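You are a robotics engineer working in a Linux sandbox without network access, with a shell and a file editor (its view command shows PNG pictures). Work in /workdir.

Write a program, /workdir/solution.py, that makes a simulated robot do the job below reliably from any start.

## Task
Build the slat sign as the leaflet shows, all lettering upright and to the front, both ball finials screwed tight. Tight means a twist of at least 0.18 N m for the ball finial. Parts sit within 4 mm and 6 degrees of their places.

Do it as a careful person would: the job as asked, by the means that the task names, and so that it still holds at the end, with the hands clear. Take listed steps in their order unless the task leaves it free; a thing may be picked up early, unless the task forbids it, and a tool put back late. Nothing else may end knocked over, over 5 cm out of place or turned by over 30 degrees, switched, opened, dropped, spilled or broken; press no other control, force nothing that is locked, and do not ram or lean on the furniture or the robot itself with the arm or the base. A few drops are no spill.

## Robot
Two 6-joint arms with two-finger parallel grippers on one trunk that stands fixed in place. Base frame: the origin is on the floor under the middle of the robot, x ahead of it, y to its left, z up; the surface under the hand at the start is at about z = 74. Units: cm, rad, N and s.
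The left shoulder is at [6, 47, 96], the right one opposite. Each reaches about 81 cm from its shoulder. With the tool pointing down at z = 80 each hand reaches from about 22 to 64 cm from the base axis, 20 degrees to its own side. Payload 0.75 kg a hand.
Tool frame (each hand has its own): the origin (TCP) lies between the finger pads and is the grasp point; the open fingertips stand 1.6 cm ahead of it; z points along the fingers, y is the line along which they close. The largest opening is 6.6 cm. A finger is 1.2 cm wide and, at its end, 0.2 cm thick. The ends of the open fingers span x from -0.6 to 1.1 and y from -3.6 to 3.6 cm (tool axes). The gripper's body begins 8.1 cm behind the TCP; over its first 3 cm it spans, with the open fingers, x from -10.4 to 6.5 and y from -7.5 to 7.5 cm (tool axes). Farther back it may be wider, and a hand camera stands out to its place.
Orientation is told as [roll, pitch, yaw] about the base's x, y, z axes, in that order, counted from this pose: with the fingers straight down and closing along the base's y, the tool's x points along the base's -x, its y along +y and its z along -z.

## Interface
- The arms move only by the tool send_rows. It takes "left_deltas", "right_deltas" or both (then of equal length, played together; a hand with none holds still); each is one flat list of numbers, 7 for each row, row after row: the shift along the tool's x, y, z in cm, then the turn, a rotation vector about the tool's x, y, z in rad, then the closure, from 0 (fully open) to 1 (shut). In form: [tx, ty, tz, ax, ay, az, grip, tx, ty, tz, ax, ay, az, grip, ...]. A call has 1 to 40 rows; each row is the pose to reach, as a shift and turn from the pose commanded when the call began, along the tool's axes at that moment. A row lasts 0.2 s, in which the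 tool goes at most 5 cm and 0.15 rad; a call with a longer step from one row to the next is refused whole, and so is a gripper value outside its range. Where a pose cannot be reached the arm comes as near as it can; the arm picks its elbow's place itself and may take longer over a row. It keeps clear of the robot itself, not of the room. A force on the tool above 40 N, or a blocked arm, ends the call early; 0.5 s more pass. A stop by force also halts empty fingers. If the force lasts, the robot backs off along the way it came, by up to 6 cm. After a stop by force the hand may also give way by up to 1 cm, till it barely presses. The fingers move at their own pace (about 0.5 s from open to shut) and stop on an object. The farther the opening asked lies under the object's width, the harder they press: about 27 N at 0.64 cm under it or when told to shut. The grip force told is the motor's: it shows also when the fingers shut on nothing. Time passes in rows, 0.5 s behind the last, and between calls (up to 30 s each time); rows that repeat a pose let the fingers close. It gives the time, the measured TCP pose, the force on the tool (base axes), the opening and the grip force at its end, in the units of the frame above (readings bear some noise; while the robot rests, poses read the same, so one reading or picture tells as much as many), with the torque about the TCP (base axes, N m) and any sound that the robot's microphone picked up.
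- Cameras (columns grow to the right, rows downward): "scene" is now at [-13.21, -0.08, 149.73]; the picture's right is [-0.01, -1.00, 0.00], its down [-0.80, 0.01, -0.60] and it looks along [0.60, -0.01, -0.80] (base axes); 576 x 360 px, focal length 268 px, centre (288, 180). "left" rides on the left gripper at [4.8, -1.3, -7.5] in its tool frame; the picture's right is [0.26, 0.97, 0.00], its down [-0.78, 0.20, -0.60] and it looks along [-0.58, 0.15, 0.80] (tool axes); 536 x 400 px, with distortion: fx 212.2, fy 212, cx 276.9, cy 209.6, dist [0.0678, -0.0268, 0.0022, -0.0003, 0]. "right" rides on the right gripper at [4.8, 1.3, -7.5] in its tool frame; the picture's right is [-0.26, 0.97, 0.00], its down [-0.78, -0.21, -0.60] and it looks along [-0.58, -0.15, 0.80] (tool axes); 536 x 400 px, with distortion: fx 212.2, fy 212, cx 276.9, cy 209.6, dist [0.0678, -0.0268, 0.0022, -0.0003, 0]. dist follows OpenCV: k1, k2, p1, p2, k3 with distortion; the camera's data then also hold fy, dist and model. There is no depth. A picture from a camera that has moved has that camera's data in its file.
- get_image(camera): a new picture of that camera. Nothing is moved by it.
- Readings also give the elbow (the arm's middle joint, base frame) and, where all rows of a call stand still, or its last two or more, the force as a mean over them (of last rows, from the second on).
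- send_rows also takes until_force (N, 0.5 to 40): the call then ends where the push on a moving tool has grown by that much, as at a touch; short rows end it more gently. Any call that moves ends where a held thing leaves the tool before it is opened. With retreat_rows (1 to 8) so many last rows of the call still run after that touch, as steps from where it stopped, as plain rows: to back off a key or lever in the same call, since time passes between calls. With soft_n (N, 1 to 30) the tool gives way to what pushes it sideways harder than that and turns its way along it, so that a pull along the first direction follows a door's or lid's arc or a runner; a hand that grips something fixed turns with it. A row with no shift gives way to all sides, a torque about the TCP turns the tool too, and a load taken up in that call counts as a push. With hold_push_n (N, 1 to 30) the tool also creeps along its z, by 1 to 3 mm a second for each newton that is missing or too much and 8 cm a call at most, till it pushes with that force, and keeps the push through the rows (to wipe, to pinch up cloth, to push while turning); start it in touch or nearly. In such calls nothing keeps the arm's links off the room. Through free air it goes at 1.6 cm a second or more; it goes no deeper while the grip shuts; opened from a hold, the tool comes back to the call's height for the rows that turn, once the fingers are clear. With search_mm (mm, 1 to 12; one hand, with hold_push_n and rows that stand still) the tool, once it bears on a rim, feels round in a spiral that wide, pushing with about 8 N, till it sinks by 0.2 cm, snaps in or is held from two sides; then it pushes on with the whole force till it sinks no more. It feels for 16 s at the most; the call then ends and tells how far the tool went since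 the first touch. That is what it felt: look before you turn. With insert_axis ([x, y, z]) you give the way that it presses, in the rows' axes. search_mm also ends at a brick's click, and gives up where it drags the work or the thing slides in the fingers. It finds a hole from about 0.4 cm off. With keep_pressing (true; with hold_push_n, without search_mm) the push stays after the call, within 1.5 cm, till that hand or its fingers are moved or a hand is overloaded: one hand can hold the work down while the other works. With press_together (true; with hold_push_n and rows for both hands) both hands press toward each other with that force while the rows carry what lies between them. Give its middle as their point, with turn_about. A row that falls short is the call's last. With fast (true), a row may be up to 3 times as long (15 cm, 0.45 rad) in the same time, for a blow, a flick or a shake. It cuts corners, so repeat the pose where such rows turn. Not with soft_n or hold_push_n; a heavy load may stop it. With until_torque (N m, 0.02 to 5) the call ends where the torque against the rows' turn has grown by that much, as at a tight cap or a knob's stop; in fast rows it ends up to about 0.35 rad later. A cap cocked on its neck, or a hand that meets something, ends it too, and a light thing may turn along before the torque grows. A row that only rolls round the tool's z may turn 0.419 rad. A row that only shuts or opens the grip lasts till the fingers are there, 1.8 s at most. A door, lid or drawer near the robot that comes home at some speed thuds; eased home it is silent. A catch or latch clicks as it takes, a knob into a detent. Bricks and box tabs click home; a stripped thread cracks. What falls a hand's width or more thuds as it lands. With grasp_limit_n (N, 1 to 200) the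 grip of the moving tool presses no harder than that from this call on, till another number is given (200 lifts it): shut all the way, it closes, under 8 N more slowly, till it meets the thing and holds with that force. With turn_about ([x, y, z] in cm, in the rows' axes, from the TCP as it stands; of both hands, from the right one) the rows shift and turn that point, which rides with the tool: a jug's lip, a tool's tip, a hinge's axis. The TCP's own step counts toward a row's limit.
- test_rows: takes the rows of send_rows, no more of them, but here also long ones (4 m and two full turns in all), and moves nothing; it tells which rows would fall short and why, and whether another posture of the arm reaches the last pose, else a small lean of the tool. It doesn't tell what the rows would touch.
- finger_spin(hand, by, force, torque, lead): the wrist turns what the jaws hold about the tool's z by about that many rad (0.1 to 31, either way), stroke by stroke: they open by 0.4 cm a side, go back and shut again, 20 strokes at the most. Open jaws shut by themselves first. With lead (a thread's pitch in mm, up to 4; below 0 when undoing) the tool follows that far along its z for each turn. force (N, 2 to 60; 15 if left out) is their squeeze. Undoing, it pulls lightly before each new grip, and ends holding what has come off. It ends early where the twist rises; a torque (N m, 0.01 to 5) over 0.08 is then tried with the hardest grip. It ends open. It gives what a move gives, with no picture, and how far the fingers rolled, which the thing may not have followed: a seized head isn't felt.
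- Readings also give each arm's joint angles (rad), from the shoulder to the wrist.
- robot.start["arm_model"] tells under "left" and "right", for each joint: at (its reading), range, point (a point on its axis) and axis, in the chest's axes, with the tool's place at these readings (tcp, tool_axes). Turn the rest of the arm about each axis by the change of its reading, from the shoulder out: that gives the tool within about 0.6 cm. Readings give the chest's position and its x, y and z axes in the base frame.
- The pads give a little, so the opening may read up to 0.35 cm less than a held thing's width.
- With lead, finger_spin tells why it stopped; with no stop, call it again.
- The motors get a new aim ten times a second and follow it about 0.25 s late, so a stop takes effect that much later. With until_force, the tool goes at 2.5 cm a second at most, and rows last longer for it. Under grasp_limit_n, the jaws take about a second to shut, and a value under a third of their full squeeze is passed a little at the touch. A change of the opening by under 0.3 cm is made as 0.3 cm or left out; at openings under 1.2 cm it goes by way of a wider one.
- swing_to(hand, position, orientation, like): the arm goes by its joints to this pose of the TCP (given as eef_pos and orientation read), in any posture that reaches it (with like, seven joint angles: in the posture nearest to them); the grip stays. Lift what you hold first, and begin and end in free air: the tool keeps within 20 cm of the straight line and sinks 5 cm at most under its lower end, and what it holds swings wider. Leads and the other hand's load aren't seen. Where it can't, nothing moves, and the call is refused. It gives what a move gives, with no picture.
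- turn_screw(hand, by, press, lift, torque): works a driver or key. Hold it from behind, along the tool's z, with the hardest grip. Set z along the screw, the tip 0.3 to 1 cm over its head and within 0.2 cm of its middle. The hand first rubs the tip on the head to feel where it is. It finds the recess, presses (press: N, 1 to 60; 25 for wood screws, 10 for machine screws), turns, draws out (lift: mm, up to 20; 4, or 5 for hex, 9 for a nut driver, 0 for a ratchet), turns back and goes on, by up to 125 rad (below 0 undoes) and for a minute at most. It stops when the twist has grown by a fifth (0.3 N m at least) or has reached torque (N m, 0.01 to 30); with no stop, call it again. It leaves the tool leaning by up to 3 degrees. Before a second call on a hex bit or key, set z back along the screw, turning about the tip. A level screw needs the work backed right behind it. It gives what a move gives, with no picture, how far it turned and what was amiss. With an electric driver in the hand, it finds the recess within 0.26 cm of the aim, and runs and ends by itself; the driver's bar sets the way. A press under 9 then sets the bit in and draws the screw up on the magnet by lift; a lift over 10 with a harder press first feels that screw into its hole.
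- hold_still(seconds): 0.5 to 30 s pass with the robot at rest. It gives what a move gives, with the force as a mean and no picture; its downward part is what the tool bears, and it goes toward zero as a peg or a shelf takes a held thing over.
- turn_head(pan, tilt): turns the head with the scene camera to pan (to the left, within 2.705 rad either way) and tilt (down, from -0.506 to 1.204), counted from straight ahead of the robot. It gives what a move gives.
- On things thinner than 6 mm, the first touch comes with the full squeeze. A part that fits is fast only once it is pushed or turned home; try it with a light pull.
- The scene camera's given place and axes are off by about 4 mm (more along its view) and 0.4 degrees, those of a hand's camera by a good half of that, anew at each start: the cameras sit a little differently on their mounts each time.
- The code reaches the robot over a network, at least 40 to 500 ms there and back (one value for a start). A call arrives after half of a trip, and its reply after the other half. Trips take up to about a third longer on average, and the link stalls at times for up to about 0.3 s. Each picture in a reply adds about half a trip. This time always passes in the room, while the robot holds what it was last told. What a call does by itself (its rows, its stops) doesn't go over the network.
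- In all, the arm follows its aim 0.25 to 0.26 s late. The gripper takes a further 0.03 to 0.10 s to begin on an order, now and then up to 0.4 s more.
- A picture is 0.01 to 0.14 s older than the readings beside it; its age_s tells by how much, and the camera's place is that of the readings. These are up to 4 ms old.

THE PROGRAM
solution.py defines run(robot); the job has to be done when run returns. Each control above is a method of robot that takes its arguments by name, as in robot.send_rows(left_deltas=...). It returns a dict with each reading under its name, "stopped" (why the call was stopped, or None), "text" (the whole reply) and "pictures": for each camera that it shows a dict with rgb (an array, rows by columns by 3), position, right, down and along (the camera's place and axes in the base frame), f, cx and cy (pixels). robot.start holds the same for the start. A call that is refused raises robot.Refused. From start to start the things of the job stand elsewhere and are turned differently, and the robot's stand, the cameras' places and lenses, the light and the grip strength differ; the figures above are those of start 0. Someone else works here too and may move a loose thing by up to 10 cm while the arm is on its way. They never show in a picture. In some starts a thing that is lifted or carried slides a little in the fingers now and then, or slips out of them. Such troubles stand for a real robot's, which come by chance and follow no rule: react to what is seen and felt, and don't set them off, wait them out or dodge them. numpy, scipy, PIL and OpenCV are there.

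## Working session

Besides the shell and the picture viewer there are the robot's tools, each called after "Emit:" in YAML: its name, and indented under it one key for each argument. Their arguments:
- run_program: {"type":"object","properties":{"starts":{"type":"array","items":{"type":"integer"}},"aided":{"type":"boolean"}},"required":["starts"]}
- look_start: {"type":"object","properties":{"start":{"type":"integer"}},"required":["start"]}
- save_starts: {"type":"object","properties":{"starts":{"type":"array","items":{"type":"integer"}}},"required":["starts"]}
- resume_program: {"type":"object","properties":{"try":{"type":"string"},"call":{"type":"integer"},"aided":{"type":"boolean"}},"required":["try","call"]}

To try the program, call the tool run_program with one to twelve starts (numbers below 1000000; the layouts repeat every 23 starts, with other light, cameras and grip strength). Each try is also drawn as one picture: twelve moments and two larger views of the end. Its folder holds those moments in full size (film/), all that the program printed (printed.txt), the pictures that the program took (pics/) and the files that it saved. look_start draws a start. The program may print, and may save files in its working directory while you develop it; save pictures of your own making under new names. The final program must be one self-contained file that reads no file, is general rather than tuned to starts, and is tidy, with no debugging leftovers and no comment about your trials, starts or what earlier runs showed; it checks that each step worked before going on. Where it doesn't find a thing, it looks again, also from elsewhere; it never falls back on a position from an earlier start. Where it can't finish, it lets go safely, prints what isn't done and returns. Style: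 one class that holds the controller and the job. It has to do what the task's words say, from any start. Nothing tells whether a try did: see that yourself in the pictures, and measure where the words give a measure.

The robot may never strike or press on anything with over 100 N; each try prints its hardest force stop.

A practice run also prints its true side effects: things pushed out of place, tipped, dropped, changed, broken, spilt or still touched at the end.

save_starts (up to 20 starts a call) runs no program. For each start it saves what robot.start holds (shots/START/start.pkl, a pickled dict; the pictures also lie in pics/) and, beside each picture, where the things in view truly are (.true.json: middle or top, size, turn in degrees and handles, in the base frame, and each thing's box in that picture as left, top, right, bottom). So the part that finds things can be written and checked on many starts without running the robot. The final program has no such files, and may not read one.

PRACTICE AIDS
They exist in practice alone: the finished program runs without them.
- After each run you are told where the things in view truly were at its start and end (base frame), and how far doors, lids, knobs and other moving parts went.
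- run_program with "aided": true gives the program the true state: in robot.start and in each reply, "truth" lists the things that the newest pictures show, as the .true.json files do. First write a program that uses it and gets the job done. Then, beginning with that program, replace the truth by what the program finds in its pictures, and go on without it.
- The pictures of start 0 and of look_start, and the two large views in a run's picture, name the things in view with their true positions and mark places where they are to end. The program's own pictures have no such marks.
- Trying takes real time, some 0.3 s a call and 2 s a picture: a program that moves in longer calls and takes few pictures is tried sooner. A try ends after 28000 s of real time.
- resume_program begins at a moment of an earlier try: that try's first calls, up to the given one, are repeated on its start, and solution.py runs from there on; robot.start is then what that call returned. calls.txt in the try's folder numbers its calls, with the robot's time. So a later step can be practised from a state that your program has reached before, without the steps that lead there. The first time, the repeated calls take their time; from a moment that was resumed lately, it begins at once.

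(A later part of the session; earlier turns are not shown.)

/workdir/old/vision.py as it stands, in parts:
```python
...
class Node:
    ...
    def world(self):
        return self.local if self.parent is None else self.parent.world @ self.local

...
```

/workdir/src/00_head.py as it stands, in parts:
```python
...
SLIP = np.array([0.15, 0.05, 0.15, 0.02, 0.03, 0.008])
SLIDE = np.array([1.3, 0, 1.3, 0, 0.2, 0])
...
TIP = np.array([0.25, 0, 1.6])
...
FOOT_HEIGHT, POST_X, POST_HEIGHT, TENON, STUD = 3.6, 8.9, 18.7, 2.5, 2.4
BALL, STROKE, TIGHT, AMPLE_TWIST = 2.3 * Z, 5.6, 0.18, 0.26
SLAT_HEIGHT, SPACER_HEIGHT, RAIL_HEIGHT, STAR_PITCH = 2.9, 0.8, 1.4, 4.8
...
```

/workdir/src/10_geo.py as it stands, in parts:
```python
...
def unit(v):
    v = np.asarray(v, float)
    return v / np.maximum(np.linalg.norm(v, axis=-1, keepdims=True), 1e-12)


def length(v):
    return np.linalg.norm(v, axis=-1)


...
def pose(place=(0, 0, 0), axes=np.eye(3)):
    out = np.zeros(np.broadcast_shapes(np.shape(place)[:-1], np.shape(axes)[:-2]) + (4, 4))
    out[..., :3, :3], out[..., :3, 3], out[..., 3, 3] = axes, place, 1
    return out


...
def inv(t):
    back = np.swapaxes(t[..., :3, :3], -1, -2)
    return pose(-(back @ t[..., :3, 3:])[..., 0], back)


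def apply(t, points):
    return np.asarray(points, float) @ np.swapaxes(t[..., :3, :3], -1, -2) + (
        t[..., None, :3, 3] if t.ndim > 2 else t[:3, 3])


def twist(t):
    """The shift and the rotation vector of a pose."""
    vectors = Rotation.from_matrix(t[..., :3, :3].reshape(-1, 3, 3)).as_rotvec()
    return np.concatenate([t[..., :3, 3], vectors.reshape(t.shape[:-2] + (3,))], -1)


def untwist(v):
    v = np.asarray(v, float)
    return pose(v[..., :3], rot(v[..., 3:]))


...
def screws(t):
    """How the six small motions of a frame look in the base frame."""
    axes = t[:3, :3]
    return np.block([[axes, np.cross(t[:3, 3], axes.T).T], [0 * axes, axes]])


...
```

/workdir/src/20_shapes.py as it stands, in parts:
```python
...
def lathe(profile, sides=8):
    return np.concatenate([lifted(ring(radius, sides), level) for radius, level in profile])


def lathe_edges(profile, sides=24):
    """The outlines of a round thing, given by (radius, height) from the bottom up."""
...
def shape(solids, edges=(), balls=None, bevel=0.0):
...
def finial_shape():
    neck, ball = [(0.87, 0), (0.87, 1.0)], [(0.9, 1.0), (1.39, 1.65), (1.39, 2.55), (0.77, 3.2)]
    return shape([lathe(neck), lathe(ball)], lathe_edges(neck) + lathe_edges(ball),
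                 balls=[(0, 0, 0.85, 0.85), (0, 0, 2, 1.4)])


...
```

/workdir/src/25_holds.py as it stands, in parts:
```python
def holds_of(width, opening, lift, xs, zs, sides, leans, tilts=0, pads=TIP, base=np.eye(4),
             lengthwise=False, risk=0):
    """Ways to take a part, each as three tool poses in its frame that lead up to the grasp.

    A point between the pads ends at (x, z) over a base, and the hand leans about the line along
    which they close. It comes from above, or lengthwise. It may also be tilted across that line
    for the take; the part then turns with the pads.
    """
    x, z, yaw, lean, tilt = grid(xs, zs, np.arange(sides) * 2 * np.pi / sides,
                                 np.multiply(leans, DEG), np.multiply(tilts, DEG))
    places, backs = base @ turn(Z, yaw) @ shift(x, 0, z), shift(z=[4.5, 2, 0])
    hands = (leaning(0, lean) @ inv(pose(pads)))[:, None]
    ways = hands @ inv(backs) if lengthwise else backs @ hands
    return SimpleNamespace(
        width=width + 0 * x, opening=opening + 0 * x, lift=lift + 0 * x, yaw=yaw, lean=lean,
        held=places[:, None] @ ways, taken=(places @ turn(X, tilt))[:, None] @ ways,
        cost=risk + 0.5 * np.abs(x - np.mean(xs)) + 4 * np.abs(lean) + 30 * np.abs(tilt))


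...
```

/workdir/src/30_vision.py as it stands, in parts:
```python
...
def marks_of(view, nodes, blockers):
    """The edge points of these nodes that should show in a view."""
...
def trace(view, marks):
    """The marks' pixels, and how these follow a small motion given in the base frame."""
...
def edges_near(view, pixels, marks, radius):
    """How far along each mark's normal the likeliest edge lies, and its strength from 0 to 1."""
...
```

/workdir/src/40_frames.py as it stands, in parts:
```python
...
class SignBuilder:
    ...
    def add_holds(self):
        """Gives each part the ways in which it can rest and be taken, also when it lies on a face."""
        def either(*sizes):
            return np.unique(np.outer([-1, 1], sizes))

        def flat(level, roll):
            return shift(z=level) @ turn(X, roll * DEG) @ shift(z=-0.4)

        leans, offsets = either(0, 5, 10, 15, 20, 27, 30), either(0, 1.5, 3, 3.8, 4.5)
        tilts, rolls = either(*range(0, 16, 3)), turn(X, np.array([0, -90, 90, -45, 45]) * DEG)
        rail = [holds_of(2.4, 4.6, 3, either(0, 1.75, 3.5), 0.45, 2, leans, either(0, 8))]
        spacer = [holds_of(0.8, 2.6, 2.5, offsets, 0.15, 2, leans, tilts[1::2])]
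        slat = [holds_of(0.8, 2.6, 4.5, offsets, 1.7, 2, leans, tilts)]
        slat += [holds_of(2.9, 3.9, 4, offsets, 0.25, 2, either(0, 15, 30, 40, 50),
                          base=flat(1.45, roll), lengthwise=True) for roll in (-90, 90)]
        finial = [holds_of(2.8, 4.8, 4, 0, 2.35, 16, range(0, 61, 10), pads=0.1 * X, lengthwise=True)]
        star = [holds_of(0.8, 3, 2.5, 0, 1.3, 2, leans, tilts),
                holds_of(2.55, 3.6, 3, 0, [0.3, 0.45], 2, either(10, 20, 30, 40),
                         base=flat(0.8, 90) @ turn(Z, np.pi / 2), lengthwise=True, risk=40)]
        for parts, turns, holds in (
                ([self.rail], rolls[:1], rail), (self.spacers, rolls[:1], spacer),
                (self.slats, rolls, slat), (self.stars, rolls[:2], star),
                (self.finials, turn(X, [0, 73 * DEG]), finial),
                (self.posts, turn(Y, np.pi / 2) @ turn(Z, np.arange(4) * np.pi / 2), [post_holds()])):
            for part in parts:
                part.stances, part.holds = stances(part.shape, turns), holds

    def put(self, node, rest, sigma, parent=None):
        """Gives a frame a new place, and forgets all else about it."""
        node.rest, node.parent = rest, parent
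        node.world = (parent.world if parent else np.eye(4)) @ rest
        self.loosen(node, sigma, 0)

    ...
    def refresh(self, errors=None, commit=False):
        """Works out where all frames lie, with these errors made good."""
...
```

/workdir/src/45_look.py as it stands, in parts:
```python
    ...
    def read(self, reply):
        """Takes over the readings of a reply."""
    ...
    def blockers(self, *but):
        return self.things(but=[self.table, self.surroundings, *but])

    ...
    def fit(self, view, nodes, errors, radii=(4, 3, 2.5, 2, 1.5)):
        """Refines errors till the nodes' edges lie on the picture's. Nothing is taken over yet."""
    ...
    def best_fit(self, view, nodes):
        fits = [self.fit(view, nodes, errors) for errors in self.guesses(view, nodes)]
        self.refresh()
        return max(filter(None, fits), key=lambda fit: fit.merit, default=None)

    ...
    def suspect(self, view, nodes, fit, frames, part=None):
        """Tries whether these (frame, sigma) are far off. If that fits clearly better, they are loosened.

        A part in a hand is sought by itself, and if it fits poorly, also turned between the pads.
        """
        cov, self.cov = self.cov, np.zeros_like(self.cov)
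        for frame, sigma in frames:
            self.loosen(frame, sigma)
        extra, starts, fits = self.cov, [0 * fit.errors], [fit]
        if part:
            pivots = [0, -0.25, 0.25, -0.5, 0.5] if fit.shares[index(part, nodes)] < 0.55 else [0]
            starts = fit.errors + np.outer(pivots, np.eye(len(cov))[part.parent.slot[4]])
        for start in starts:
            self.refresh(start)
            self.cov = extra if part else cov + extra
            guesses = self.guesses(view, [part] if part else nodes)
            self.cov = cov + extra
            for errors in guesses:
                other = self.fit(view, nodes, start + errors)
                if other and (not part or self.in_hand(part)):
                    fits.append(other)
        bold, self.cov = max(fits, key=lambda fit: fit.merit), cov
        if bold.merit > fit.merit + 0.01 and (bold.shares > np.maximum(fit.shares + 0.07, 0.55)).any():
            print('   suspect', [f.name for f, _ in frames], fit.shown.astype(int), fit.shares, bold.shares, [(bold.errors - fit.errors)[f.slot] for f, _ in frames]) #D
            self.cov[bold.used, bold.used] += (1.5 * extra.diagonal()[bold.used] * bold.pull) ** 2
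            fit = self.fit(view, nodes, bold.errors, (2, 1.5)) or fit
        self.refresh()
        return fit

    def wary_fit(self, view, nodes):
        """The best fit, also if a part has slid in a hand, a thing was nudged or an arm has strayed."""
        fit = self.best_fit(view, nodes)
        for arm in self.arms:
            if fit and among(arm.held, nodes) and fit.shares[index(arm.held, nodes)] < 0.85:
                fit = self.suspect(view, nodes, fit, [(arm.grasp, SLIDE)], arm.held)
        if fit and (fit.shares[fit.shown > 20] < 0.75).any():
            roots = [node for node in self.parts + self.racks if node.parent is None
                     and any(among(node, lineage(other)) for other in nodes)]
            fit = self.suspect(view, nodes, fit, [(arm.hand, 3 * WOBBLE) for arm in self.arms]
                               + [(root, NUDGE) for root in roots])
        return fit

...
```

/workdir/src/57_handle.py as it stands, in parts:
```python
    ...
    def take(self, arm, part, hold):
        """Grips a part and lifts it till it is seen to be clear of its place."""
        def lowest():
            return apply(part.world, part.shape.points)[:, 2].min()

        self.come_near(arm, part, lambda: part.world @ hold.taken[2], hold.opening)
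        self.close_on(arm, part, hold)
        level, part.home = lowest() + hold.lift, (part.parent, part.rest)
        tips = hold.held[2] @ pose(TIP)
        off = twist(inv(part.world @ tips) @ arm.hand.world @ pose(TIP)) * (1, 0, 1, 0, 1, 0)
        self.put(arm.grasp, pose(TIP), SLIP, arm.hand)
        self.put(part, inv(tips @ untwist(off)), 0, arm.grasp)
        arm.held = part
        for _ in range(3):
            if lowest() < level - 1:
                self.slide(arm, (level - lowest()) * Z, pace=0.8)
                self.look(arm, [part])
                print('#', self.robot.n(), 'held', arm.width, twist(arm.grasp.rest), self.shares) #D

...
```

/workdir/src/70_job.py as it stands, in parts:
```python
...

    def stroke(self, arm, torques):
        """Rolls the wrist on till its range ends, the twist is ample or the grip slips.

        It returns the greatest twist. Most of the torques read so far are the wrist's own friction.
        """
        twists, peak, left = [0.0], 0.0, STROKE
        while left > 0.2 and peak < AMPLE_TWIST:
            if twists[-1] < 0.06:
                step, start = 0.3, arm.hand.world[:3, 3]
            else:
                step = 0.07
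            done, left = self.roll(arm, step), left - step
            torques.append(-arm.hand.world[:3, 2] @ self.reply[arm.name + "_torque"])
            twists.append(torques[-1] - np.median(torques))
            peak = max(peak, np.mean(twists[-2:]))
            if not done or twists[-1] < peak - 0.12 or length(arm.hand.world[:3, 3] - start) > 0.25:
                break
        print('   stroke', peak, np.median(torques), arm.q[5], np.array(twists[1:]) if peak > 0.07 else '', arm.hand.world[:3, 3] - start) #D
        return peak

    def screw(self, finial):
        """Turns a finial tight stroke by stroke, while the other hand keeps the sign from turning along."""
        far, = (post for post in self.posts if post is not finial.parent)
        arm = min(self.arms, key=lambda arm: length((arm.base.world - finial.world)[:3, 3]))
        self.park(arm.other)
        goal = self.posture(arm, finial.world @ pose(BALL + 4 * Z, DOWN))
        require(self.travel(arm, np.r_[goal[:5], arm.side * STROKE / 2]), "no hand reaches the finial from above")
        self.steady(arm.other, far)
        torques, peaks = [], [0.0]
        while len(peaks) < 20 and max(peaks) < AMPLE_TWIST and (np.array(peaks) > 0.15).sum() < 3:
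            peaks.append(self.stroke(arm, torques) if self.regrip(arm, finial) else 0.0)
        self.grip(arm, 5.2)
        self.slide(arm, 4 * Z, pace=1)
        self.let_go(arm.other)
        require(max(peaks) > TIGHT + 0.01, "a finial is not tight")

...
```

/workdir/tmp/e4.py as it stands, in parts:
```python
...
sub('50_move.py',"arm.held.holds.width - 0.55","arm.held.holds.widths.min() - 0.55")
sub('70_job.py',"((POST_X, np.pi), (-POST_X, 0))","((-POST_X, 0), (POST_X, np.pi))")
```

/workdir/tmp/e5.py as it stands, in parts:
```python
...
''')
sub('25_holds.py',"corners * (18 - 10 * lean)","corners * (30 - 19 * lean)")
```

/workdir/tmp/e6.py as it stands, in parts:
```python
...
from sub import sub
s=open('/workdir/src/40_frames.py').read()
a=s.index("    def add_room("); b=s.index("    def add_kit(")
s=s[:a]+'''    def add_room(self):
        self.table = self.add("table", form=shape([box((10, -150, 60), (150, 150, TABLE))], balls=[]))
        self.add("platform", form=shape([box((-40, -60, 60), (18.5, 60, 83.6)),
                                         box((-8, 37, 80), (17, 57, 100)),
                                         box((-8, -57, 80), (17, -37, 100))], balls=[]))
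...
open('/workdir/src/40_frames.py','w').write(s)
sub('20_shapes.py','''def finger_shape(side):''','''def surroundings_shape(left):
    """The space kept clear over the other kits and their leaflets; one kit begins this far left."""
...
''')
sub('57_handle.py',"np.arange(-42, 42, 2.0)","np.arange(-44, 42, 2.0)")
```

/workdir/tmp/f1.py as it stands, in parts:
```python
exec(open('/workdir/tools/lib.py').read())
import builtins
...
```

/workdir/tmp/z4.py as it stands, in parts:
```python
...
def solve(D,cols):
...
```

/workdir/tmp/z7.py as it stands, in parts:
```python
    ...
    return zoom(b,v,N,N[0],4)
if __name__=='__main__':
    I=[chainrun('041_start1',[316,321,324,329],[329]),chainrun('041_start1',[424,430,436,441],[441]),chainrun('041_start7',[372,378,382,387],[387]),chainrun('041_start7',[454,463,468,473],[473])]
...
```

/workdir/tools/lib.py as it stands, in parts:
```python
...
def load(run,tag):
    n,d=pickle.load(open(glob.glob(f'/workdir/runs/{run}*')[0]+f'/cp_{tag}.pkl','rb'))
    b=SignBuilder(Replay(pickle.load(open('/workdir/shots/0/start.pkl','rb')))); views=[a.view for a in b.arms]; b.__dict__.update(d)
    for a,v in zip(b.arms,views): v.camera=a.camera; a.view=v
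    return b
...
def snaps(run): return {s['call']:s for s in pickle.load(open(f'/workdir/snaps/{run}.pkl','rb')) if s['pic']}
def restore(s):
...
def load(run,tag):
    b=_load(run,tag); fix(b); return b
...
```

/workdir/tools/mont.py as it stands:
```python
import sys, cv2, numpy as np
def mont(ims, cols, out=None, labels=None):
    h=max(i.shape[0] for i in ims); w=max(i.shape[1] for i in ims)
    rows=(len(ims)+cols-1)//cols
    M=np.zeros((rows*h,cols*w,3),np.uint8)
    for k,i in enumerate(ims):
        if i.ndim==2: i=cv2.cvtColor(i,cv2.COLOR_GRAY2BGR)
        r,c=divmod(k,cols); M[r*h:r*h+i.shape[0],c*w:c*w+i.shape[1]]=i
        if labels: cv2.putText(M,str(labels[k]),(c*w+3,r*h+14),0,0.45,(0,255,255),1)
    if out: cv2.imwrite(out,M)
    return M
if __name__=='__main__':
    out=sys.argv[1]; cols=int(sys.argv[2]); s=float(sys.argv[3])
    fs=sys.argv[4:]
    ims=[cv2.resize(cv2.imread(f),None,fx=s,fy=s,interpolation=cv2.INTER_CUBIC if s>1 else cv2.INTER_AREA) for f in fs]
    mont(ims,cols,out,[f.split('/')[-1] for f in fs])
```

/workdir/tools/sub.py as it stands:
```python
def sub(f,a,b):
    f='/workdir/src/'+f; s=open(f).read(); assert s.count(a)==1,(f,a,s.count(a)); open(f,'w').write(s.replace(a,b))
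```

View /workdir/tmp/m.png

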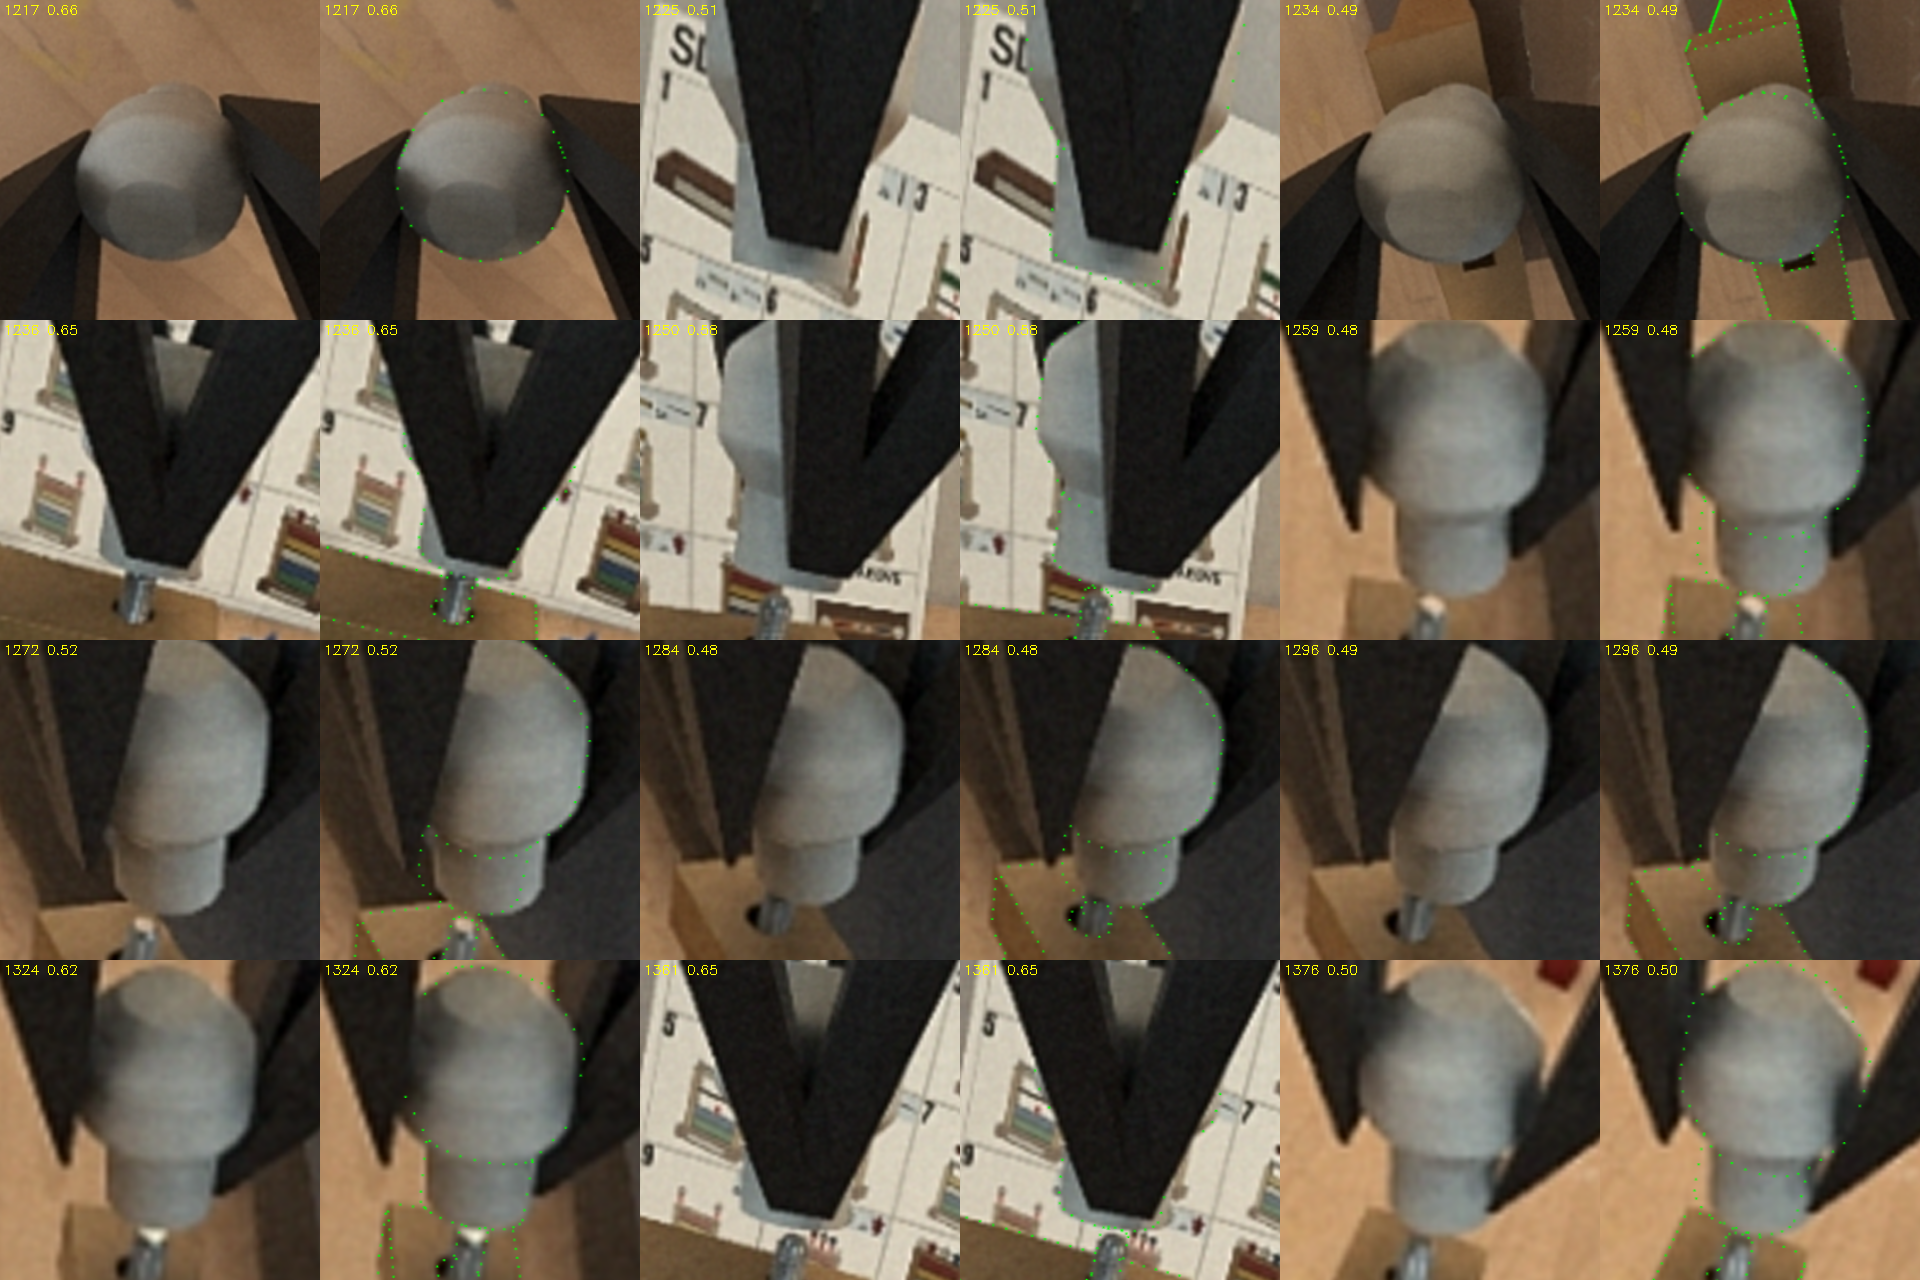

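```bash
cd /workdir; cat > tmp/f2.py <<'EOF'
exec(open('/workdir/tools/lib.py').read())
import builtins
def print(*a): pass
def repivot(b,arm,sig):
    f=arm.held; w=f.world.copy()
    centre=inv(arm.hand.world)@apply(w,2.1*Z)[:,None].ravel().tolist().__add__([1])
    b.put(arm.grasp,pose(centre[:3]),sig,arm.hand); b.put(f,inv(arm.grasp.world)@w,0,arm.grasp); b.refresh()
out=[]
for run in sys.argv[1:]:
    S=snaps(run); rows=[]
    for c in sorted(S):
        s=S[c]
        if not any(h is not None and s['state'][h][0]=='finial' and h in s['nodes'] for *_,h,_ in s['arms']): continue
        b,v,nodes=restore(s); arm,=[a for a in b.arms if a.held]; f=arm.held
        f0=b.best_fit(v,nodes)
        repivot(b,arm,[.2,.05,.2,.12,.12,0])
        f1=b.best_fit(v,nodes)
        if not f1: continue
        b.refresh(f1.errors); ax=(inv(arm.hand.world)@f.world)[:3,2]; ce=apply(inv(arm.hand.world)@f.world,2.1*Z)
        own=v.camera is arm.camera; sight=unit(apply(inv(arm.hand.world),v.camera.world[:3,3]))
        builtins.print(run[4:],c,arm.name[0],'own' if own else '   ',f'{f0.shares[0]:.2f} -> {f1.shares[0]:.2f}',int(f1.shown[0]),'axis',ax[:2],'centre',ce,'sight',sight if not own else '',arm.width)
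EOF
python tmp/f2.py 046_start73 046_start81 > tmp/o0.txt & python tmp/f2.py 046_start16 > tmp/o1.txt; wait; cut -c1-130 tmp/o0.txt | awk 'NR%2==0' | head -60; cut -c1-130 tmp/o1.txt | awk 'NR%3==0' | head -30
```

```text
start73 961 l own 0.78 -> 0.78 40 axis [-0.02  0.01] centre [ 0.1  -0.03  0.18] sight  2.62
start73 973 l own 0.74 -> 0.80 40 axis [-0.02  0.  ] centre [ 0.1  -0.03  0.17] sight  2.62
start73 980 l     0.45 -> 0.48 33 axis [0.03 0.1 ] centre [ 0.08 -0.03  0.2 ] sight [-0.27 -0.96 -0.11] 2.62
start73 989 l     0.39 -> 0.42 31 axis [0.05 0.08] centre [ 0.1  -0.03  0.19] sight [-0.27 -0.96 -0.11] 2.62
start73 995 l     0.35 -> 0.41 31 axis [0.04 0.06] centre [ 0.1  -0.02  0.17] sight [-0.27 -0.96 -0.11] 2.62
start73 1001 l own 0.77 -> 0.82 40 axis [-0.02  0.  ] centre [ 0.11 -0.03  0.18] sight  2.62
start73 1006 l     0.61 -> 0.71 34 axis [0.04 0.09] centre [ 0.07 -0.01  0.16] sight [-0.52 -0.71 -0.46] 2.62
start73 1217 r own 0.53 -> 0.63 38 axis [-0.02 -0.17] centre [ 0.28 -0.02 -0.06] sight  2.5
start73 1225 r     0.51 -> 0.57 33 axis [0.02 0.03] centre [0.26 0.01 0.07] sight [-0.02  1.   -0.04] 2.5
start73 1236 r     0.58 -> 0.66 22 axis [ 0.03 -0.05] centre [0.24 0.   0.07] sight [-0.03  0.94 -0.33] 2.47
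start73 1248 r own 0.34 -> 0.60 41 axis [-0.02 -0.2 ] centre [ 0.28 -0.01 -0.1 ] sight  2.47
start73 1253 r     0.64 -> 0.64 29 axis [-0.02 -0.03] centre [0.18 0.   0.02] sight [-0.36  0.91 -0.22] 2.47
start73 1263 r own 0.37 -> 0.67 39 axis [-0.03 -0.22] centre [ 0.26 -0.04 -0.06] sight  2.47
start73 1268 r     0.56 -> 0.74 44 axis [-0.  -0.2] centre [ 0.21 -0.01  0.04] sight [-0.86 -0.2  -0.47] 2.47
start73 1282 r own 0.48 -> 0.72 38 axis [-0.02 -0.21] centre [ 0.28 -0.01 -0.11] sight  2.47
start73 1294 r own 0.54 -> 0.62 35 axis [ 0.09 -0.13] centre [ 0.25 -0.01  0.02] sight  2.42
start73 1299 r     0.52 -> 0.68 41 axis [ 0.04 -0.19] centre [ 0.21  0.01 -0.03] sight [-0.68 -0.5  -0.54] 2.42
start73 1309 r own 0.49 -> 0.62 35 axis [-0.02 -0.2 ] centre [ 0.28 -0.01 -0.1 ] sight  2.42
start73 1314 r own 0.34 -> 0.59 35 axis [-0.01 -0.19] centre [ 0.31  0.03 -0.16] sight  2.42
start73 1319 r     0.68 -> 0.70 8 axis [ 0.05 -0.02] centre [ 0.38  0.04 -0.1 ] sight [-0.03  0.84 -0.54] 2.42
start73 1328 r own 0.55 -> 0.57 26 axis [0.32 0.  ] centre [0.31 0.03 0.02] sight  2.42
start73 1336 r own 0.57 -> 0.60 25 axis [ 0.32 -0.04] centre [0.29 0.02 0.02] sight  2.42
start73 1342 r own 0.37 -> 0.62 43 axis [-0.02 -0.22] centre [ 0.28  0.01 -0.12] sight  2.42
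start73 1354 r own 0.56 -> 0.56 32 axis [ 0.12 -0.07] centre [ 0.31  0.03 -0.04] sight  2.42
start73 1361 r     0.51 -> 0.44 12 axis [ 0.02 -0.1 ] centre [ 0.22  0.02 -0.25] sight [-0.01  0.96 -0.28] 2.42
start73 1368 r     0.61 -> 0.60 15 axis [ 0.19 -0.03] centre [ 0.08  0.01 -0.46] sight [-0.05  0.95 -0.3 ] 2.42
start73 1376 r     0.50 -> 0.64 48 axis [ 0.04 -0.2 ] centre [ 0.17 -0.   -0.03] sight [-0.86  0.08 -0.51] 2.42
start73 1387 r     0.47 -> 0.65 45 axis [-0.   -0.21] centre [ 0.23 -0.01  0.  ] sight [-0.79  0.07 -0.6 ] 2.42
start73 1395 r     0.50 -> 0.63 48 axis [ 0.01 -0.18] centre [ 0.24 -0.02  0.03] sight [-0.8   0.07 -0.6 ] 2.42
start73 1407 r     0.50 -> 0.65 46 axis [ 0.06 -0.2 ] centre [ 0.27 -0.01  0.  ] sight [-0.89  0.07 -0.46] 2.42
start73 1412 r     0.52 -> 0.61 48 axis [ 0.01 -0.19] centre [ 0.26 -0.02  0.06] sight [-0.79  0.06 -0.61] 2.42
start73 1418 r own 0.61 -> 0.62 25 axis [ 0.23 -0.07] centre [ 0.29  0.03 -0.01] sight  2.42
start81 851 l own 0.69 -> 0.73 50 axis [-0.19  0.05] centre [ 0.13 -0.02  0.15] sight  2.61
start81 863 l own 0.65 -> 0.72 50 axis [-0.2   0.05] centre [ 0.13 -0.03  0.08] sight  2.61
start81 869 l own 0.63 -> 0.75 53 axis [-0.21  0.05] centre [ 0.12 -0.03  0.09] sight  2.61
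start81 874 l     0.47 -> 0.54 48 axis [-0.27 -0.01] centre [ 0.12 -0.02  0.13] sight [ 0.83  0.44 -0.34] 2.61
start81 880 l     0.50 -> 0.57 49 axis [-0.27 -0.01] centre [ 0.11 -0.01  0.13] sight [ 0.83  0.44 -0.33] 2.61
start81 886 l     0.50 -> 0.55 48 axis [-0.27 -0.01] centre [ 0.14 -0.02  0.11] sight [ 0.84  0.45 -0.31] 2.61
start81 892 l own 0.79 -> 0.80 52 axis [-0.23  0.02] centre [ 0.11 -0.03  0.02] sight  2.58
start81 1100 r own 0.63 -> 0.63 39 axis [-0.02  0.01] centre [0.15 0.02 0.15] sight  2.61
start81 1110 r own 0.63 -> 0.69 40 axis [-0.02  0.  ] centre [0.15 0.01 0.17] sight  2.61
start81 1115 r     0.63 -> 0.66 50 axis [-0.   -0.01] centre [ 0.09 -0.01  0.27] sight [-0.9  -0.42 -0.15] 2.61
start81 1120 r     0.62 -> 0.63 50 axis [-0.01 -0.01] centre [ 0.06 -0.02  0.28] sight [-0.9  -0.42 -0.13] 2.61
start81 1126 r own 0.71 -> 0.71 40 axis [-0.05  0.  ] centre [0.13 0.01 0.19] sight  2.61
start16 1026 l     0.50 -> 0.63 28 axis [-0.04 -0.05] centre [ 0.23 -0.01 -0.02] sight [ 0.45 -0.89 -0.05] 2.43
start16 1046 l own 0.33 -> 0.70 31 axis [-0.03 -0.15] centre [ 0.18 -0.03 -0.17] sight  2.37
start16 1056 l     0.77 -> 0.81 28 axis [-0.07 -0.05] centre [ 0.16 -0.   -0.11] sight [ 0.43 -0.85 -0.3 ] 2.37
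start16 1065 l     0.49 -> 0.67 35 axis [-0.14 -0.07] centre [ 0.19 -0.01 -0.06] sight [ 0.71 -0.68 -0.21] 2.37
start16 1074 l     0.57 -> 0.57 35 axis [-0.17 -0.05] centre [ 0.15 -0.01 -0.05] sight [ 0.66 -0.68 -0.33] 2.37
start16 1085 l     0.45 -> 0.60 45 axis [-0.06 -0.2 ] centre [ 0.12  0.   -0.03] sight [-0.92 -0.23 -0.33] 2.37
start16 1100 l own 0.40 -> 0.59 39 axis [-0.04 -0.17] centre [ 0.17 -0.02 -0.2 ] sight  2.37
start16 1107 l     0.33 -> 0.41 33 axis [ 0.31 -0.09] centre [ 0.13  0.03 -0.26] sight [-0.58 -0.25 -0.77] 2.37
start16 1119 l     0.65 -> 0.36 11 axis [-0.   -0.06] centre [ 0.19  0.02 -0.46] sight [ 0.01 -0.98 -0.18] 2.37
start16 1136 l own 0.26 -> 0.30 63 axis [-0.36  0.01] centre [-0.08 -0.01 -0.71] sight  2.37
start16 1152 l own 0.30 -> 0.38 61 axis [-0.39  0.06] centre [ 0.25 -0.01 -0.41] sight  2.34
start16 1171 l     0.42 -> 0.53 32 axis [-0.26 -0.02] centre [ 0.03  0.02 -0.28] sight [-0.89  0.44 -0.09] 2.34
start16 1186 l own 0.47 -> 0.73 39 axis [-0.04 -0.19] centre [ 0.17 -0.04 -0.25] sight  2.34
start16 1197 l own 0.46 -> 0.72 38 axis [-0.04 -0.18] centre [ 0.17 -0.04 -0.25] sight  2.34
start16 1207 l     0.53 -> 0.69 45 axis [-0.07 -0.14] centre [ 0.21 -0.01 -0.17] sight [-0.86  0.13 -0.5 ] 2.34
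start16 1215 l     0.61 -> 0.62 45 axis [-0.16 -0.09] centre [ 0.12  0.   -0.18] sight [-0.91  0.14 -0.39] 2.34
start16 1227 l     0.56 -> 0.61 28 axis [ 0.04 -0.04] centre [ 0.13 -0.02 -0.21] sight [-0.32 -0.94 -0.16] 2.34
start16 1238 l own 0.57 -> 0.77 36 axis [-0.03 -0.2 ] centre [ 0.19 -0.04 -0.28] sight  2.34
start16 1245 l     0.49 -> 0.64 42 axis [ 0.01 -0.17] centre [ 0.17 -0.01 -0.19] sight [-0.82 -0.19 -0.54] 2.34
start16 1261 l     0.60 -> 0.58 14 axis [ 0.04 -0.06] centre [ 0.19 -0.02 -0.22] sight [-0.2  -0.95 -0.23] 2.34
start16 1271 l     0.64 -> 0.67 26 axis [ 0.02 -0.04] centre [ 0.16 -0.02 -0.24] sight [-0.3  -0.93 -0.19] 2.34
start16 1486 r own 0.60 -> 0.60 40 axis [-0.02  0.01] centre [-0.1   0.01  0.06] sight  2.5
start16 1503 r     0.61 -> 0.66 32 axis [0.03 0.01] centre [-0.13  0.02  0.15] sight [-0.52  0.66 -0.54] 2.5
start16 1514 r     0.52 -> 0.56 34 axis [ 0.03 -0.01] centre [-0.15  0.02  0.13] sight [-0.35  0.92 -0.18] 2.46
start16 1521 r     0.60 -> 0.60 32 axis [ 0.02 -0.02] centre [-0.15  0.01  0.09] sight [-0.33  0.92 -0.22] 2.46
```

```bash
cd /workdir; cat > tmp/f3.py <<'EOF'
exec(open('/workdir/tools/lib.py').read())
import builtins,copy
def print(*a): pass
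def repivot(b,arm,sig):
    f=arm.held; w=f.world.copy()
    centre=apply(inv(arm.hand.world)@w,2.1*Z)
    b.put(arm.grasp,pose(centre),sig,arm.hand); b.put(f,inv(arm.grasp.world)@w,0,arm.grasp); b.refresh()
D=[]
for run in ['046_start73','046_start81','046_start16','046_start7','046_start87','046_start79']:
    S=snaps(run); got=[]
    for c in sorted(S):
        s=S[c]
        if not any(h is not None and s['state'][h][0]=='finial' and h in s['nodes'] for *_,h,_ in s['arms']): continue
        got.append(c)
    for c in got[::max(1,len(got)//16)]:
        b,v,nodes=restore(S[c]); arm,=[a for a in b.arms if a.held]; f=arm.held
        repivot(b,arm,[.2,.05,.2,.12,.12,0]); f1=b.best_fit(v,nodes)
        if not f1 or f1.shown[0]<28 or f1.shares[0]<.5: continue
        b.refresh(f1.errors)
        v2=copy.copy(v); v2.camera=SimpleNamespace(world=v.camera.world.copy()); v2.oriented=None; v2.image=None; v2.rgb=v.rgb.astype(np.uint8)
        D.append((run,c,v2,f.world.copy(),[SimpleNamespace(world=n.world.copy(),shape=n.shape) for n in b.blockers(f) if length(n.world[:3,3]-f.world[:3,3])<25],v.camera is arm.camera))
    del S
pickle.dump(D,open('tmp/fin.pkl','wb')); builtins.print(len(D),sum(d[-1] for d in D))
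EOF
python tmp/f3.py
cat > tmp/f4.py <<'EOF'
exec(open('/workdir/tools/lib.py').read())
D=pickle.load(open('tmp/fin.pkl','rb'))
def form(p):
    neck=[(p[0],0),(p[0],p[1])]; ball=[(p[2],p[1])]+[(p[i],p[i+1]) for i in range(3,len(p),2)]
    return shape([lathe(neck),lathe(ball)],lathe_edges(neck)+lathe_edges(ball))
def fit1(v,w,bl,sh):
    n=SimpleNamespace(world=w,shape=sh); m=marks_of(v,[n],bl+[n]); e=np.zeros(6); cov=np.diag([.08,.08,.12,.04,.04,1e-4])**2
    for r in (3,2,1.5):
        px,rows=trace(v,m); rows=np.einsum('nk,nka,am->nm',m.normals,rows,screws(n.world)); miss,st=edges_near(v,px,m,r); goal=miss+rows@e
        for _ in range(3):
            t=m.trust*st/(1+(miss/(.45*r))**2)**2; e=cov@np.linalg.solve(np.eye(6)+rows.T@(rows*t[:,None])@cov,rows.T@(goal*t)); miss=goal-rows@e
        n.world=w@untwist(e)
    return (m.weights*st*np.exp(-(miss/.9)**2)).sum()/(m.totals[0]+2),m,miss,st
def score(p):
    sh=form(p); s=np.array([fit1(v,w,bl,sh)[0] for _,_,v,w,bl,_ in D]); return s
if __name__=='__main__':
    p=np.array(eval(sys.argv[1])); own=np.array([d[-1] for d in D]); s=score(p); best=s.mean(); print(best,s[own].mean(),s[~own].mean())
    for step in (.06,.04,.02):
        for rep in range(2):
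            for i in range(len(p)):
                for sg in (1,-1):
                    q=p.copy(); q[i]+=sg*step; s=score(q)
                    if s.mean()>best+3e-4: best,p=s.mean(),q; break
        s=score(p); print(step,round(best,3),s[own].mean(),s[~own].mean(),p.round(2).tolist(),flush=True)
EOF
timeout 500 python tmp/f4.py "[.87,1.0,.9,1.39,1.65,1.39,2.55,.77,3.2]" > tmp/o0.txt & timeout 500 python tmp/f4.py "[.87,1.0,.9,1.25,1.45,1.4,1.9,1.4,2.35,1.2,2.8,.77,3.2]" > tmp/o1.txt; wait; cat tmp/o0.txt tmp/o1.txt
```

```text
117 58
0.6836012295406745 0.7001126960868969 0.6673696183596424
0.06 0.709 0.7023641891532804 0.7163623353717491 [0.87, 1.06, 0.84, 1.39, 1.59, 1.39, 2.55, 0.77, 3.2]
0.04 0.71 0.7007421308457085 0.7197763153813914 [0.87, 1.06, 0.88, 1.39, 1.59, 1.39, 2.55, 0.73, 3.2]
0.02 0.728 0.7228447945551796 0.7322473385391609 [0.89, 1.06, 0.88, 1.41, 1.61, 1.37, 2.59, 0.69, 3.2]
0.606673030269129 0.5729062191090656 0.6398675225959706
0.06 0.719 0.713515898819672 0.7239245476468256 [0.87, 1.06, 0.84, 1.31, 1.45, 1.4, 1.78, 1.4, 2.47, 1.26, 2.74, 0.71, 3.2]
0.04 0.732 0.730524930931472 0.7325706394191683 [0.87, 1.06, 0.84, 1.35, 1.53, 1.4, 1.7, 1.4, 2.51, 1.26, 2.74, 0.71, 3.2]
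0.02 0.738 0.7376342368043374 0.7386635173481464 [0.89, 1.04, 0.86, 1.37, 1.55, 1.42, 1.7, 1.4, 2.51, 1.26, 2.74, 0.69, 3.2]
```

```bash
cd /workdir; for r in runs/046_start{7,22,72,74,81,87}; do echo $r $(grep -m1 "take finial" $r/dbg.txt | awk '{print $NF}'); tr '\n' '~' < $r/dbg.txt | sed 's/~  *\([0-9-]\)/ \1/g' | tr '~' '\n' | grep "stroke 0.[1-9]" | sed 's/  */ /g; s/0\.\([0-9]\)/.\1/g' | cut -c1-230; done
```

```text
runs/046_start7 22.8
 stroke .265 .09 -1.121 [-.05 -.06 0. -.01 .01 -.03 .01 .03 .03 .08 .07 .05 .1 .12 .14 .16 .19 .19 .26 .27] [ .14 .02 -.03]
 stroke .29 .101 1.111 [-.01 0. 0. 0. -.05 .02 0. -.02 .01 .01 .08 .06 .06 .1 .12 .17 .17 .19 .29 .29] [-.04 -0. 0. ]
runs/046_start22 33.0
 stroke .266 .086 -1.06 [ 0. -.03 -.03 -0. -.03 -0. -.02 -.01 0. .03 .04 .11 .17 .24 .22 .31] [ .04 -.1 .01]
 stroke .278 .111 1.103 [-.01 .06 .01 -0. 0. -.02 .02 .01 .01 .09 .01 .09 .07 .12 .11 .1 .14 .15 .11 .2 .23 .23 .32] [ .07 -.06 0. ]
runs/046_start72 22.2
 stroke .265 .081 -1.065 [ .05 -.02 -.04 .01 .02 -.02 .02 .01 -0. .01 .02 .11 .17 .23 .24 .29] [.07 .03 0. ]
 stroke .26 .1 1.554 [-.05 -.01 -.02 -.01 -0. -0. 0. .03 -.01 0. .06 .05 .09 .16 .21 .23 .25 .25 .22 .2 .19 .25 .27] [ .05 -.03 -.01]
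runs/046_start74 22.0
 stroke .213 .1 -1.775 [ .02 -.03 .04 -.01 -.03 -.02 -.01 .02 0. -.04 .01 .12 .13 .18 .14 .19 .18 .2 .22 .18 .12 .18 .18 .2 .15 .08] [.2 .14 0. ]
 stroke .22 .11 -1.485 [.2 .23 .15 .16 .2 .21 .22 .13 .15 .21 .22 .21 .23 .19 .2 .21 .16 .14 .22 .19 .17 .13 .13 .21 .18 .13 .18 .23 .15 .22 .12 .17 .22 .19 .12 .14 .15 .21 .18 .14 .18 .18 .2 .15 .15 .2 .13 .18 .15 .12 .14 .19 .19
 stroke .215 .14 -.918 [.14 .22 .18 .18 .13 .19 .17 .19 .13 .15 .21 .19 .19 .13 .18 .14 .19 .13 .12 .2 .17 .17 .17 .16 .12 .16 .18 .21 .16 .17 .18 .19 .21 .22 .15 .19 .19 .2 .13 .16 .16 .17 .16 .18 .15 .13 .1 .16 .2 .05] [ .07 .24
 stroke .228 .086 2.598 [ .04 .02 0. -0. .01 .01 0. -.01 .01 -.02 .05 .11 .17 .11 .18 .18 .2 .22 .24 .2 .19 .18 .2 .19 .16 .14 .16 .19 .21 .15 .13 .16 .24 .21 .16 .12 .22 .22] [ 0. .03 -.04]
 stroke .224 .091 -1.878 [.19 .21 .17 .15 .12 .21 .24 .11 .14 .17] [-.2 .16 -.01]
 stroke .185 .091 -2.162 [.17 .18 .19 .16 .17 .18] [-.22 .14 -.04]
runs/046_start81 28.1
 stroke .293 .091 -1.132 [ .02 -.03 .01 .01 -.01 0. -.01 .04 -0. .01 .06 .1 .18 .16 .23 .27 .32] [ .08 .03 -.02]
 stroke .27 .101 1.023 [ .03 -.02 -.03 -.04 -.01 -.02 .06 .1 .09 .06 .05 .08 .08 .05 .08 .11 .07 .09 .14 .21 .27 .27] [ .02 -.01 -.01]
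runs/046_start87 20.3
 stroke .246 .079 -1.346 [ .01 .01 .02 -0. -0. .01 -.03 .02 .03 .03 .06 .03 .11 .13 .13 .16 .14 .26 .23 .12] [ .06 -.02 .03]
 stroke .209 .09 -.78 [.15 .13 .16 .1 .16 .16 .12 .14 .21 .13 .15 .15 .13 .19 .16 .14 .16 .21 .21 .17 .11 .15 .17 .18 .15 .18 .19 .15 .19 .14 .16 .18 .2 .16 .12 .19 .2 .17 .12 .09 .21 .15 .16 .09 .16 .16 .16 .08] [.02 .15 .01]
 stroke .176 .175 -2.459 [.16 .18 .12 .15 .18 .13 .1 .11 .13 .15 .19 .1 .11 .17 .16 .1 .12 .16 .16 .17 .1 .08 .14 .17 .15 .11 .15 .15 .15 .2 .09 .16 .19 .15 .12 .13 .15 .15 .14 .09 .09 .19 .14 .11 .13 .16 .09 .13 .13 .15 .11 .15 .
 stroke .2 .1 2.64 [-.01 -.01 .05 .03 -.04 0. .04 .04 .06 .06 .06 .09 .03 .08 .12 .11 .15 .13 .18 .22 .12 .15 .15 .22 .18 .09 .14 .18 .19 .2 .13 .17 .19 .19 .18 .11 .14 .15 .15 .09 .1 .2 .19 .15 .15] [-.05 0. -.05]
 stroke .21 .112 .847 [.23 .19 .12 .15 .18 .16 .18 .1 .18 .21 .16 .12 .1 .17 .17 .13 .1 .14 .18 .13 .14 .1 .14 .14 .17 .11 .14 .17 .14 .12 .19 .15 .14 .19 .1 .15 .17 .18 .14 .12 .18 .16 .17 .14 .1 .19 .16 .15 .09] [.02 .03 .04]
 stroke .18 .17 .57 [.16 .15 .14 .07 .12 .13 .15 .15 .09 .15 .13 .19 .12 .1 .17 .19 .15 .1 .16 .17 .15 .09 .11 .18 .15 .16 .09 .15 .17 .16 .14 .12 .14 .13 .14 .07 .15 .14 .11 .1 .13 .1 .16 .08 .05] [-.1 -.05 0. ]
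```

```bash
cd /workdir; cat > tmp/ed.py <<'EOF'
import sys; sys.path.insert(0,'/workdir/tools')
from sub import sub
sub('20_shapes.py',"""[(0.87, 0), (0.87, 1.0)], [(0.9, 1.0), (1.39, 1.65), (1.39, 2.55), (0.77, 3.2)]""","""[(0.88, 0), (0.88, 1.05)], [(0.88, 1.05), (1.41, 1.61), (1.39, 2.58), (0.7, 3.2)]""")
sub('25_holds.py',"""             lengthwise=False, risk=0):""","""             lengthwise=False, risk=0, roll=0):""")
sub('25_holds.py',"""for the take; the part then turns with the pads.
""","""for the take; the part then turns with the pads. A round part may roll between them.
""")
sub('25_holds.py',"""        held=places[:, None] @ ways,""","""        pads=pose(pads + 0 * x[:, None]), roll=np.outer(roll + 0 * x, np.eye(6)[3]),
        held=places[:, None] @ ways,""")
sub('40_frames.py',"""pads=0.1 * X, lengthwise=True)]""","""pads=(0.1, 0, 0.2), lengthwise=True,
                           roll=0.12)]""")
sub('40_frames.py',"4, 0, 2.35, 16,","4, 0, 2.15, 16,")
sub('40_frames.py',"star = [holds_of(0.8, 3, 2.5, 0, 1.3, 2, leans, tilts),","star = [holds_of(0.8, 3, 2.5, 0, 1.3, 2, leans, either(*range(0, 19, 3))),")
sub('57_handle.py',"""        tips = hold.held[2] @ pose(TIP)
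        off = twist(inv(part.world @ tips) @ arm.hand.world @ pose(TIP)) * (1, 0, 1, 0, 1, 0)
        self.put(arm.grasp, pose(TIP), SLIP, arm.hand)
        self.put(part, inv(tips @ untwist(off)), 0, arm.grasp)
""","""        pads = hold.held[2] @ hold.pads
        off = twist(inv(part.world @ pads) @ arm.hand.world @ hold.pads) * (1, 0, 1, 0, 1, 0)
        self.put(arm.grasp, hold.pads, SLIP + hold.roll, arm.hand)
        self.put(part, inv(pads @ untwist(off)), 0, arm.grasp)
""")
sub('45_look.py',"[(arm.grasp, SLIDE)]","[(arm.grasp, SLIDE + arm.hold.roll)]")
sub('45_look.py',"""        if bold.merit > fit.merit + 0.01 and (bold.shares > np.maximum(fit.shares + 0.07, 0.55)).any():
""","""        clearly = np.maximum(fit.shares + np.maximum(4 / (fit.shown + 2), 0.07), 0.55)
        if bold.merit > fit.merit + 0.01 and (bold.shares > clearly).any():
""")
sub('70_job.py',"""    def stroke(self, arm, torques):""","""    def stroke(self, arm, idle):""")
sub('70_job.py',"""        It returns the greatest twist. Most of the torques read so far are the wrist's own friction.
""","""        It returns the greatest twist, over the idle torques: those read while the finial ran freely.
""")
sub('70_job.py',"""            if twists[-1] < 0.06:
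                step, start = 0.3, arm.hand.world[:3, 3]
            else:
                step = 0.07
            done, left = self.roll(arm, step), left - step
            torques.append(-arm.hand.world[:3, 2] @ self.reply[arm.name + "_torque"])
            twists.append(torques[-1] - np.median(torques))
            peak = max(peak, np.mean(twists[-2:]))
""","""            step = 0.3 if twists[-1] < 0.06 else 0.07
            if step > 0.1:
                start = arm.hand.world[:3, 3]
            done = self.roll(arm, step)
            torque = -arm.hand.world[:3, 2] @ self.reply[arm.name + "_torque"]
            if step > 0.1:
                idle.append(torque)
            twists.append(torque - min(np.median(idle), MOST_IDLE))
            peak = max(peak, np.mean(twists[-2:]))
            left = min(left - step, 1.5 if peak > 0.15 else STROKE)
""")
sub('70_job.py',"np.median(torques), arm.q[5]","np.median(idle), arm.q[5]")
sub('70_job.py',"torques, peaks = [], [0.0]","idle, peaks = [], [0.0]")
sub('70_job.py',"self.stroke(arm, torques)","self.stroke(arm, idle)")
sub('70_job.py',"(np.array(peaks) > 0.15).sum() < 3","(np.array(peaks) > 0.15).sum() < 4")
sub('00_head.py',"BALL, STROKE, TIGHT, AMPLE_TWIST = 2.3 * Z, 5.6, 0.18, 0.26","BALL, STROKE, MOST_IDLE, TIGHT, AMPLE_TWIST = 2.3 * Z, 5.6, 0.12, 0.18, 0.26")
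EOF
python tmp/ed.py; grep -n "STOPPED" -B14 -A8 runs/046_start79/dbg.txt | sed 's/  */ /g' | cut -c1-170 | head -60
```

```text
32- [ 43.14 -12.77 74. -143.33] [ 9.19 -0.24 3.31] [13.4, 1.8, 7.1]
33-haul 1 right [-3. -0. -0.] [-2.64 -0.57 0. ] 15.635 [ 40.76 -13.71 74. -146.25]
34- [ 41.06 -13.7 74. -145.78] [ 9.19 -0.25 3.32] [14.6, 3.3, 6.5]
35-# 136 near foot 11 (0, array([0.92]), array([139]))
36-# 139 near foot 4.5 (0, array([0.91]), array([121]))
37-hooked 0 0
38-haul -1 right [-5.2 3. -0. ] [-4.73 2.43 0. ] 17.688 [ 37.72 -12.93 74. -131.77]
39- [ 37.96 -12.76 74. -132.22] [-8.61 -0.29 3.26] [4.8, -3.2, 5.9]
40-haul -1 right [-5.2 3. -0. ] [-4.35 2.36 0. ] 20.0 [ 35.36 -11.64 74. -118.42]
41- [ 35.43 -11.37 74. -117.73] [-8.62 -0.29 3.25] [8.1, 0.2, 3.4]
42-haul -1 right [-5.2 3. -0. ] [-4.79 2.68 0. ] 20.0 [ 32.84 -9.5 74. -102.62]
43- [ 33. -9.89 74. -102.72] [-9.25 -0.28 3.22] [9.8, 1.1, 5.2]
44-haul -1 right [-4.1 4.1 -0. ] [-2.8 3.59 0. ] 20.0 [ 31.58 -6.5 74. -93.69]
45- [ 31.81 -6.87 74. -93.08] [-9.27 -0.18 3.16] [1.3, -16.4, 10.0]
46:# 158 send_rows STOPPED stopped in row 9 (right hand): the force on the tool passed its limit at 40 N (the readings are from after the stop); the commanded pose is now
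47-haul -1 right [-1.5 5.6 -0. ] [0.03 3.93 0. ] 20.0 [ 31.91 -2.94 74. -92.61]
48- [ 31.94 -3.04 74. -92.34] [-8.97 0. 2.95] [2.8, 5.1, 0.0]
49-haul -1 right [-0.75 2.8 -0. ] [-2.29 4.49 0. ] 13.902 [ 30.59 1.46 74. -86.25]
50- suspect ['hand', 'hand', 'foot'] [125] [0.52] [0.72] [array([-0., 0., 0., -0., -0., -0.]), array([-0.12, 0.33, 0.02, -0. , -0. , -0. ]), array([ 1.15, -0.17, 0. , 0. 
51-# 169 sought foot [32.01 -0.93 74. -0. -0. -1.6 ] None
52- [ 32.01 -0.93 74. -91.66] [ 1.14 1. 14.57] [0.5, -0.2, -1.0]
53-== checkpoint haul call 169 cpu 32
54-foot [ 32.01 -0.93 74. -91.66]
```

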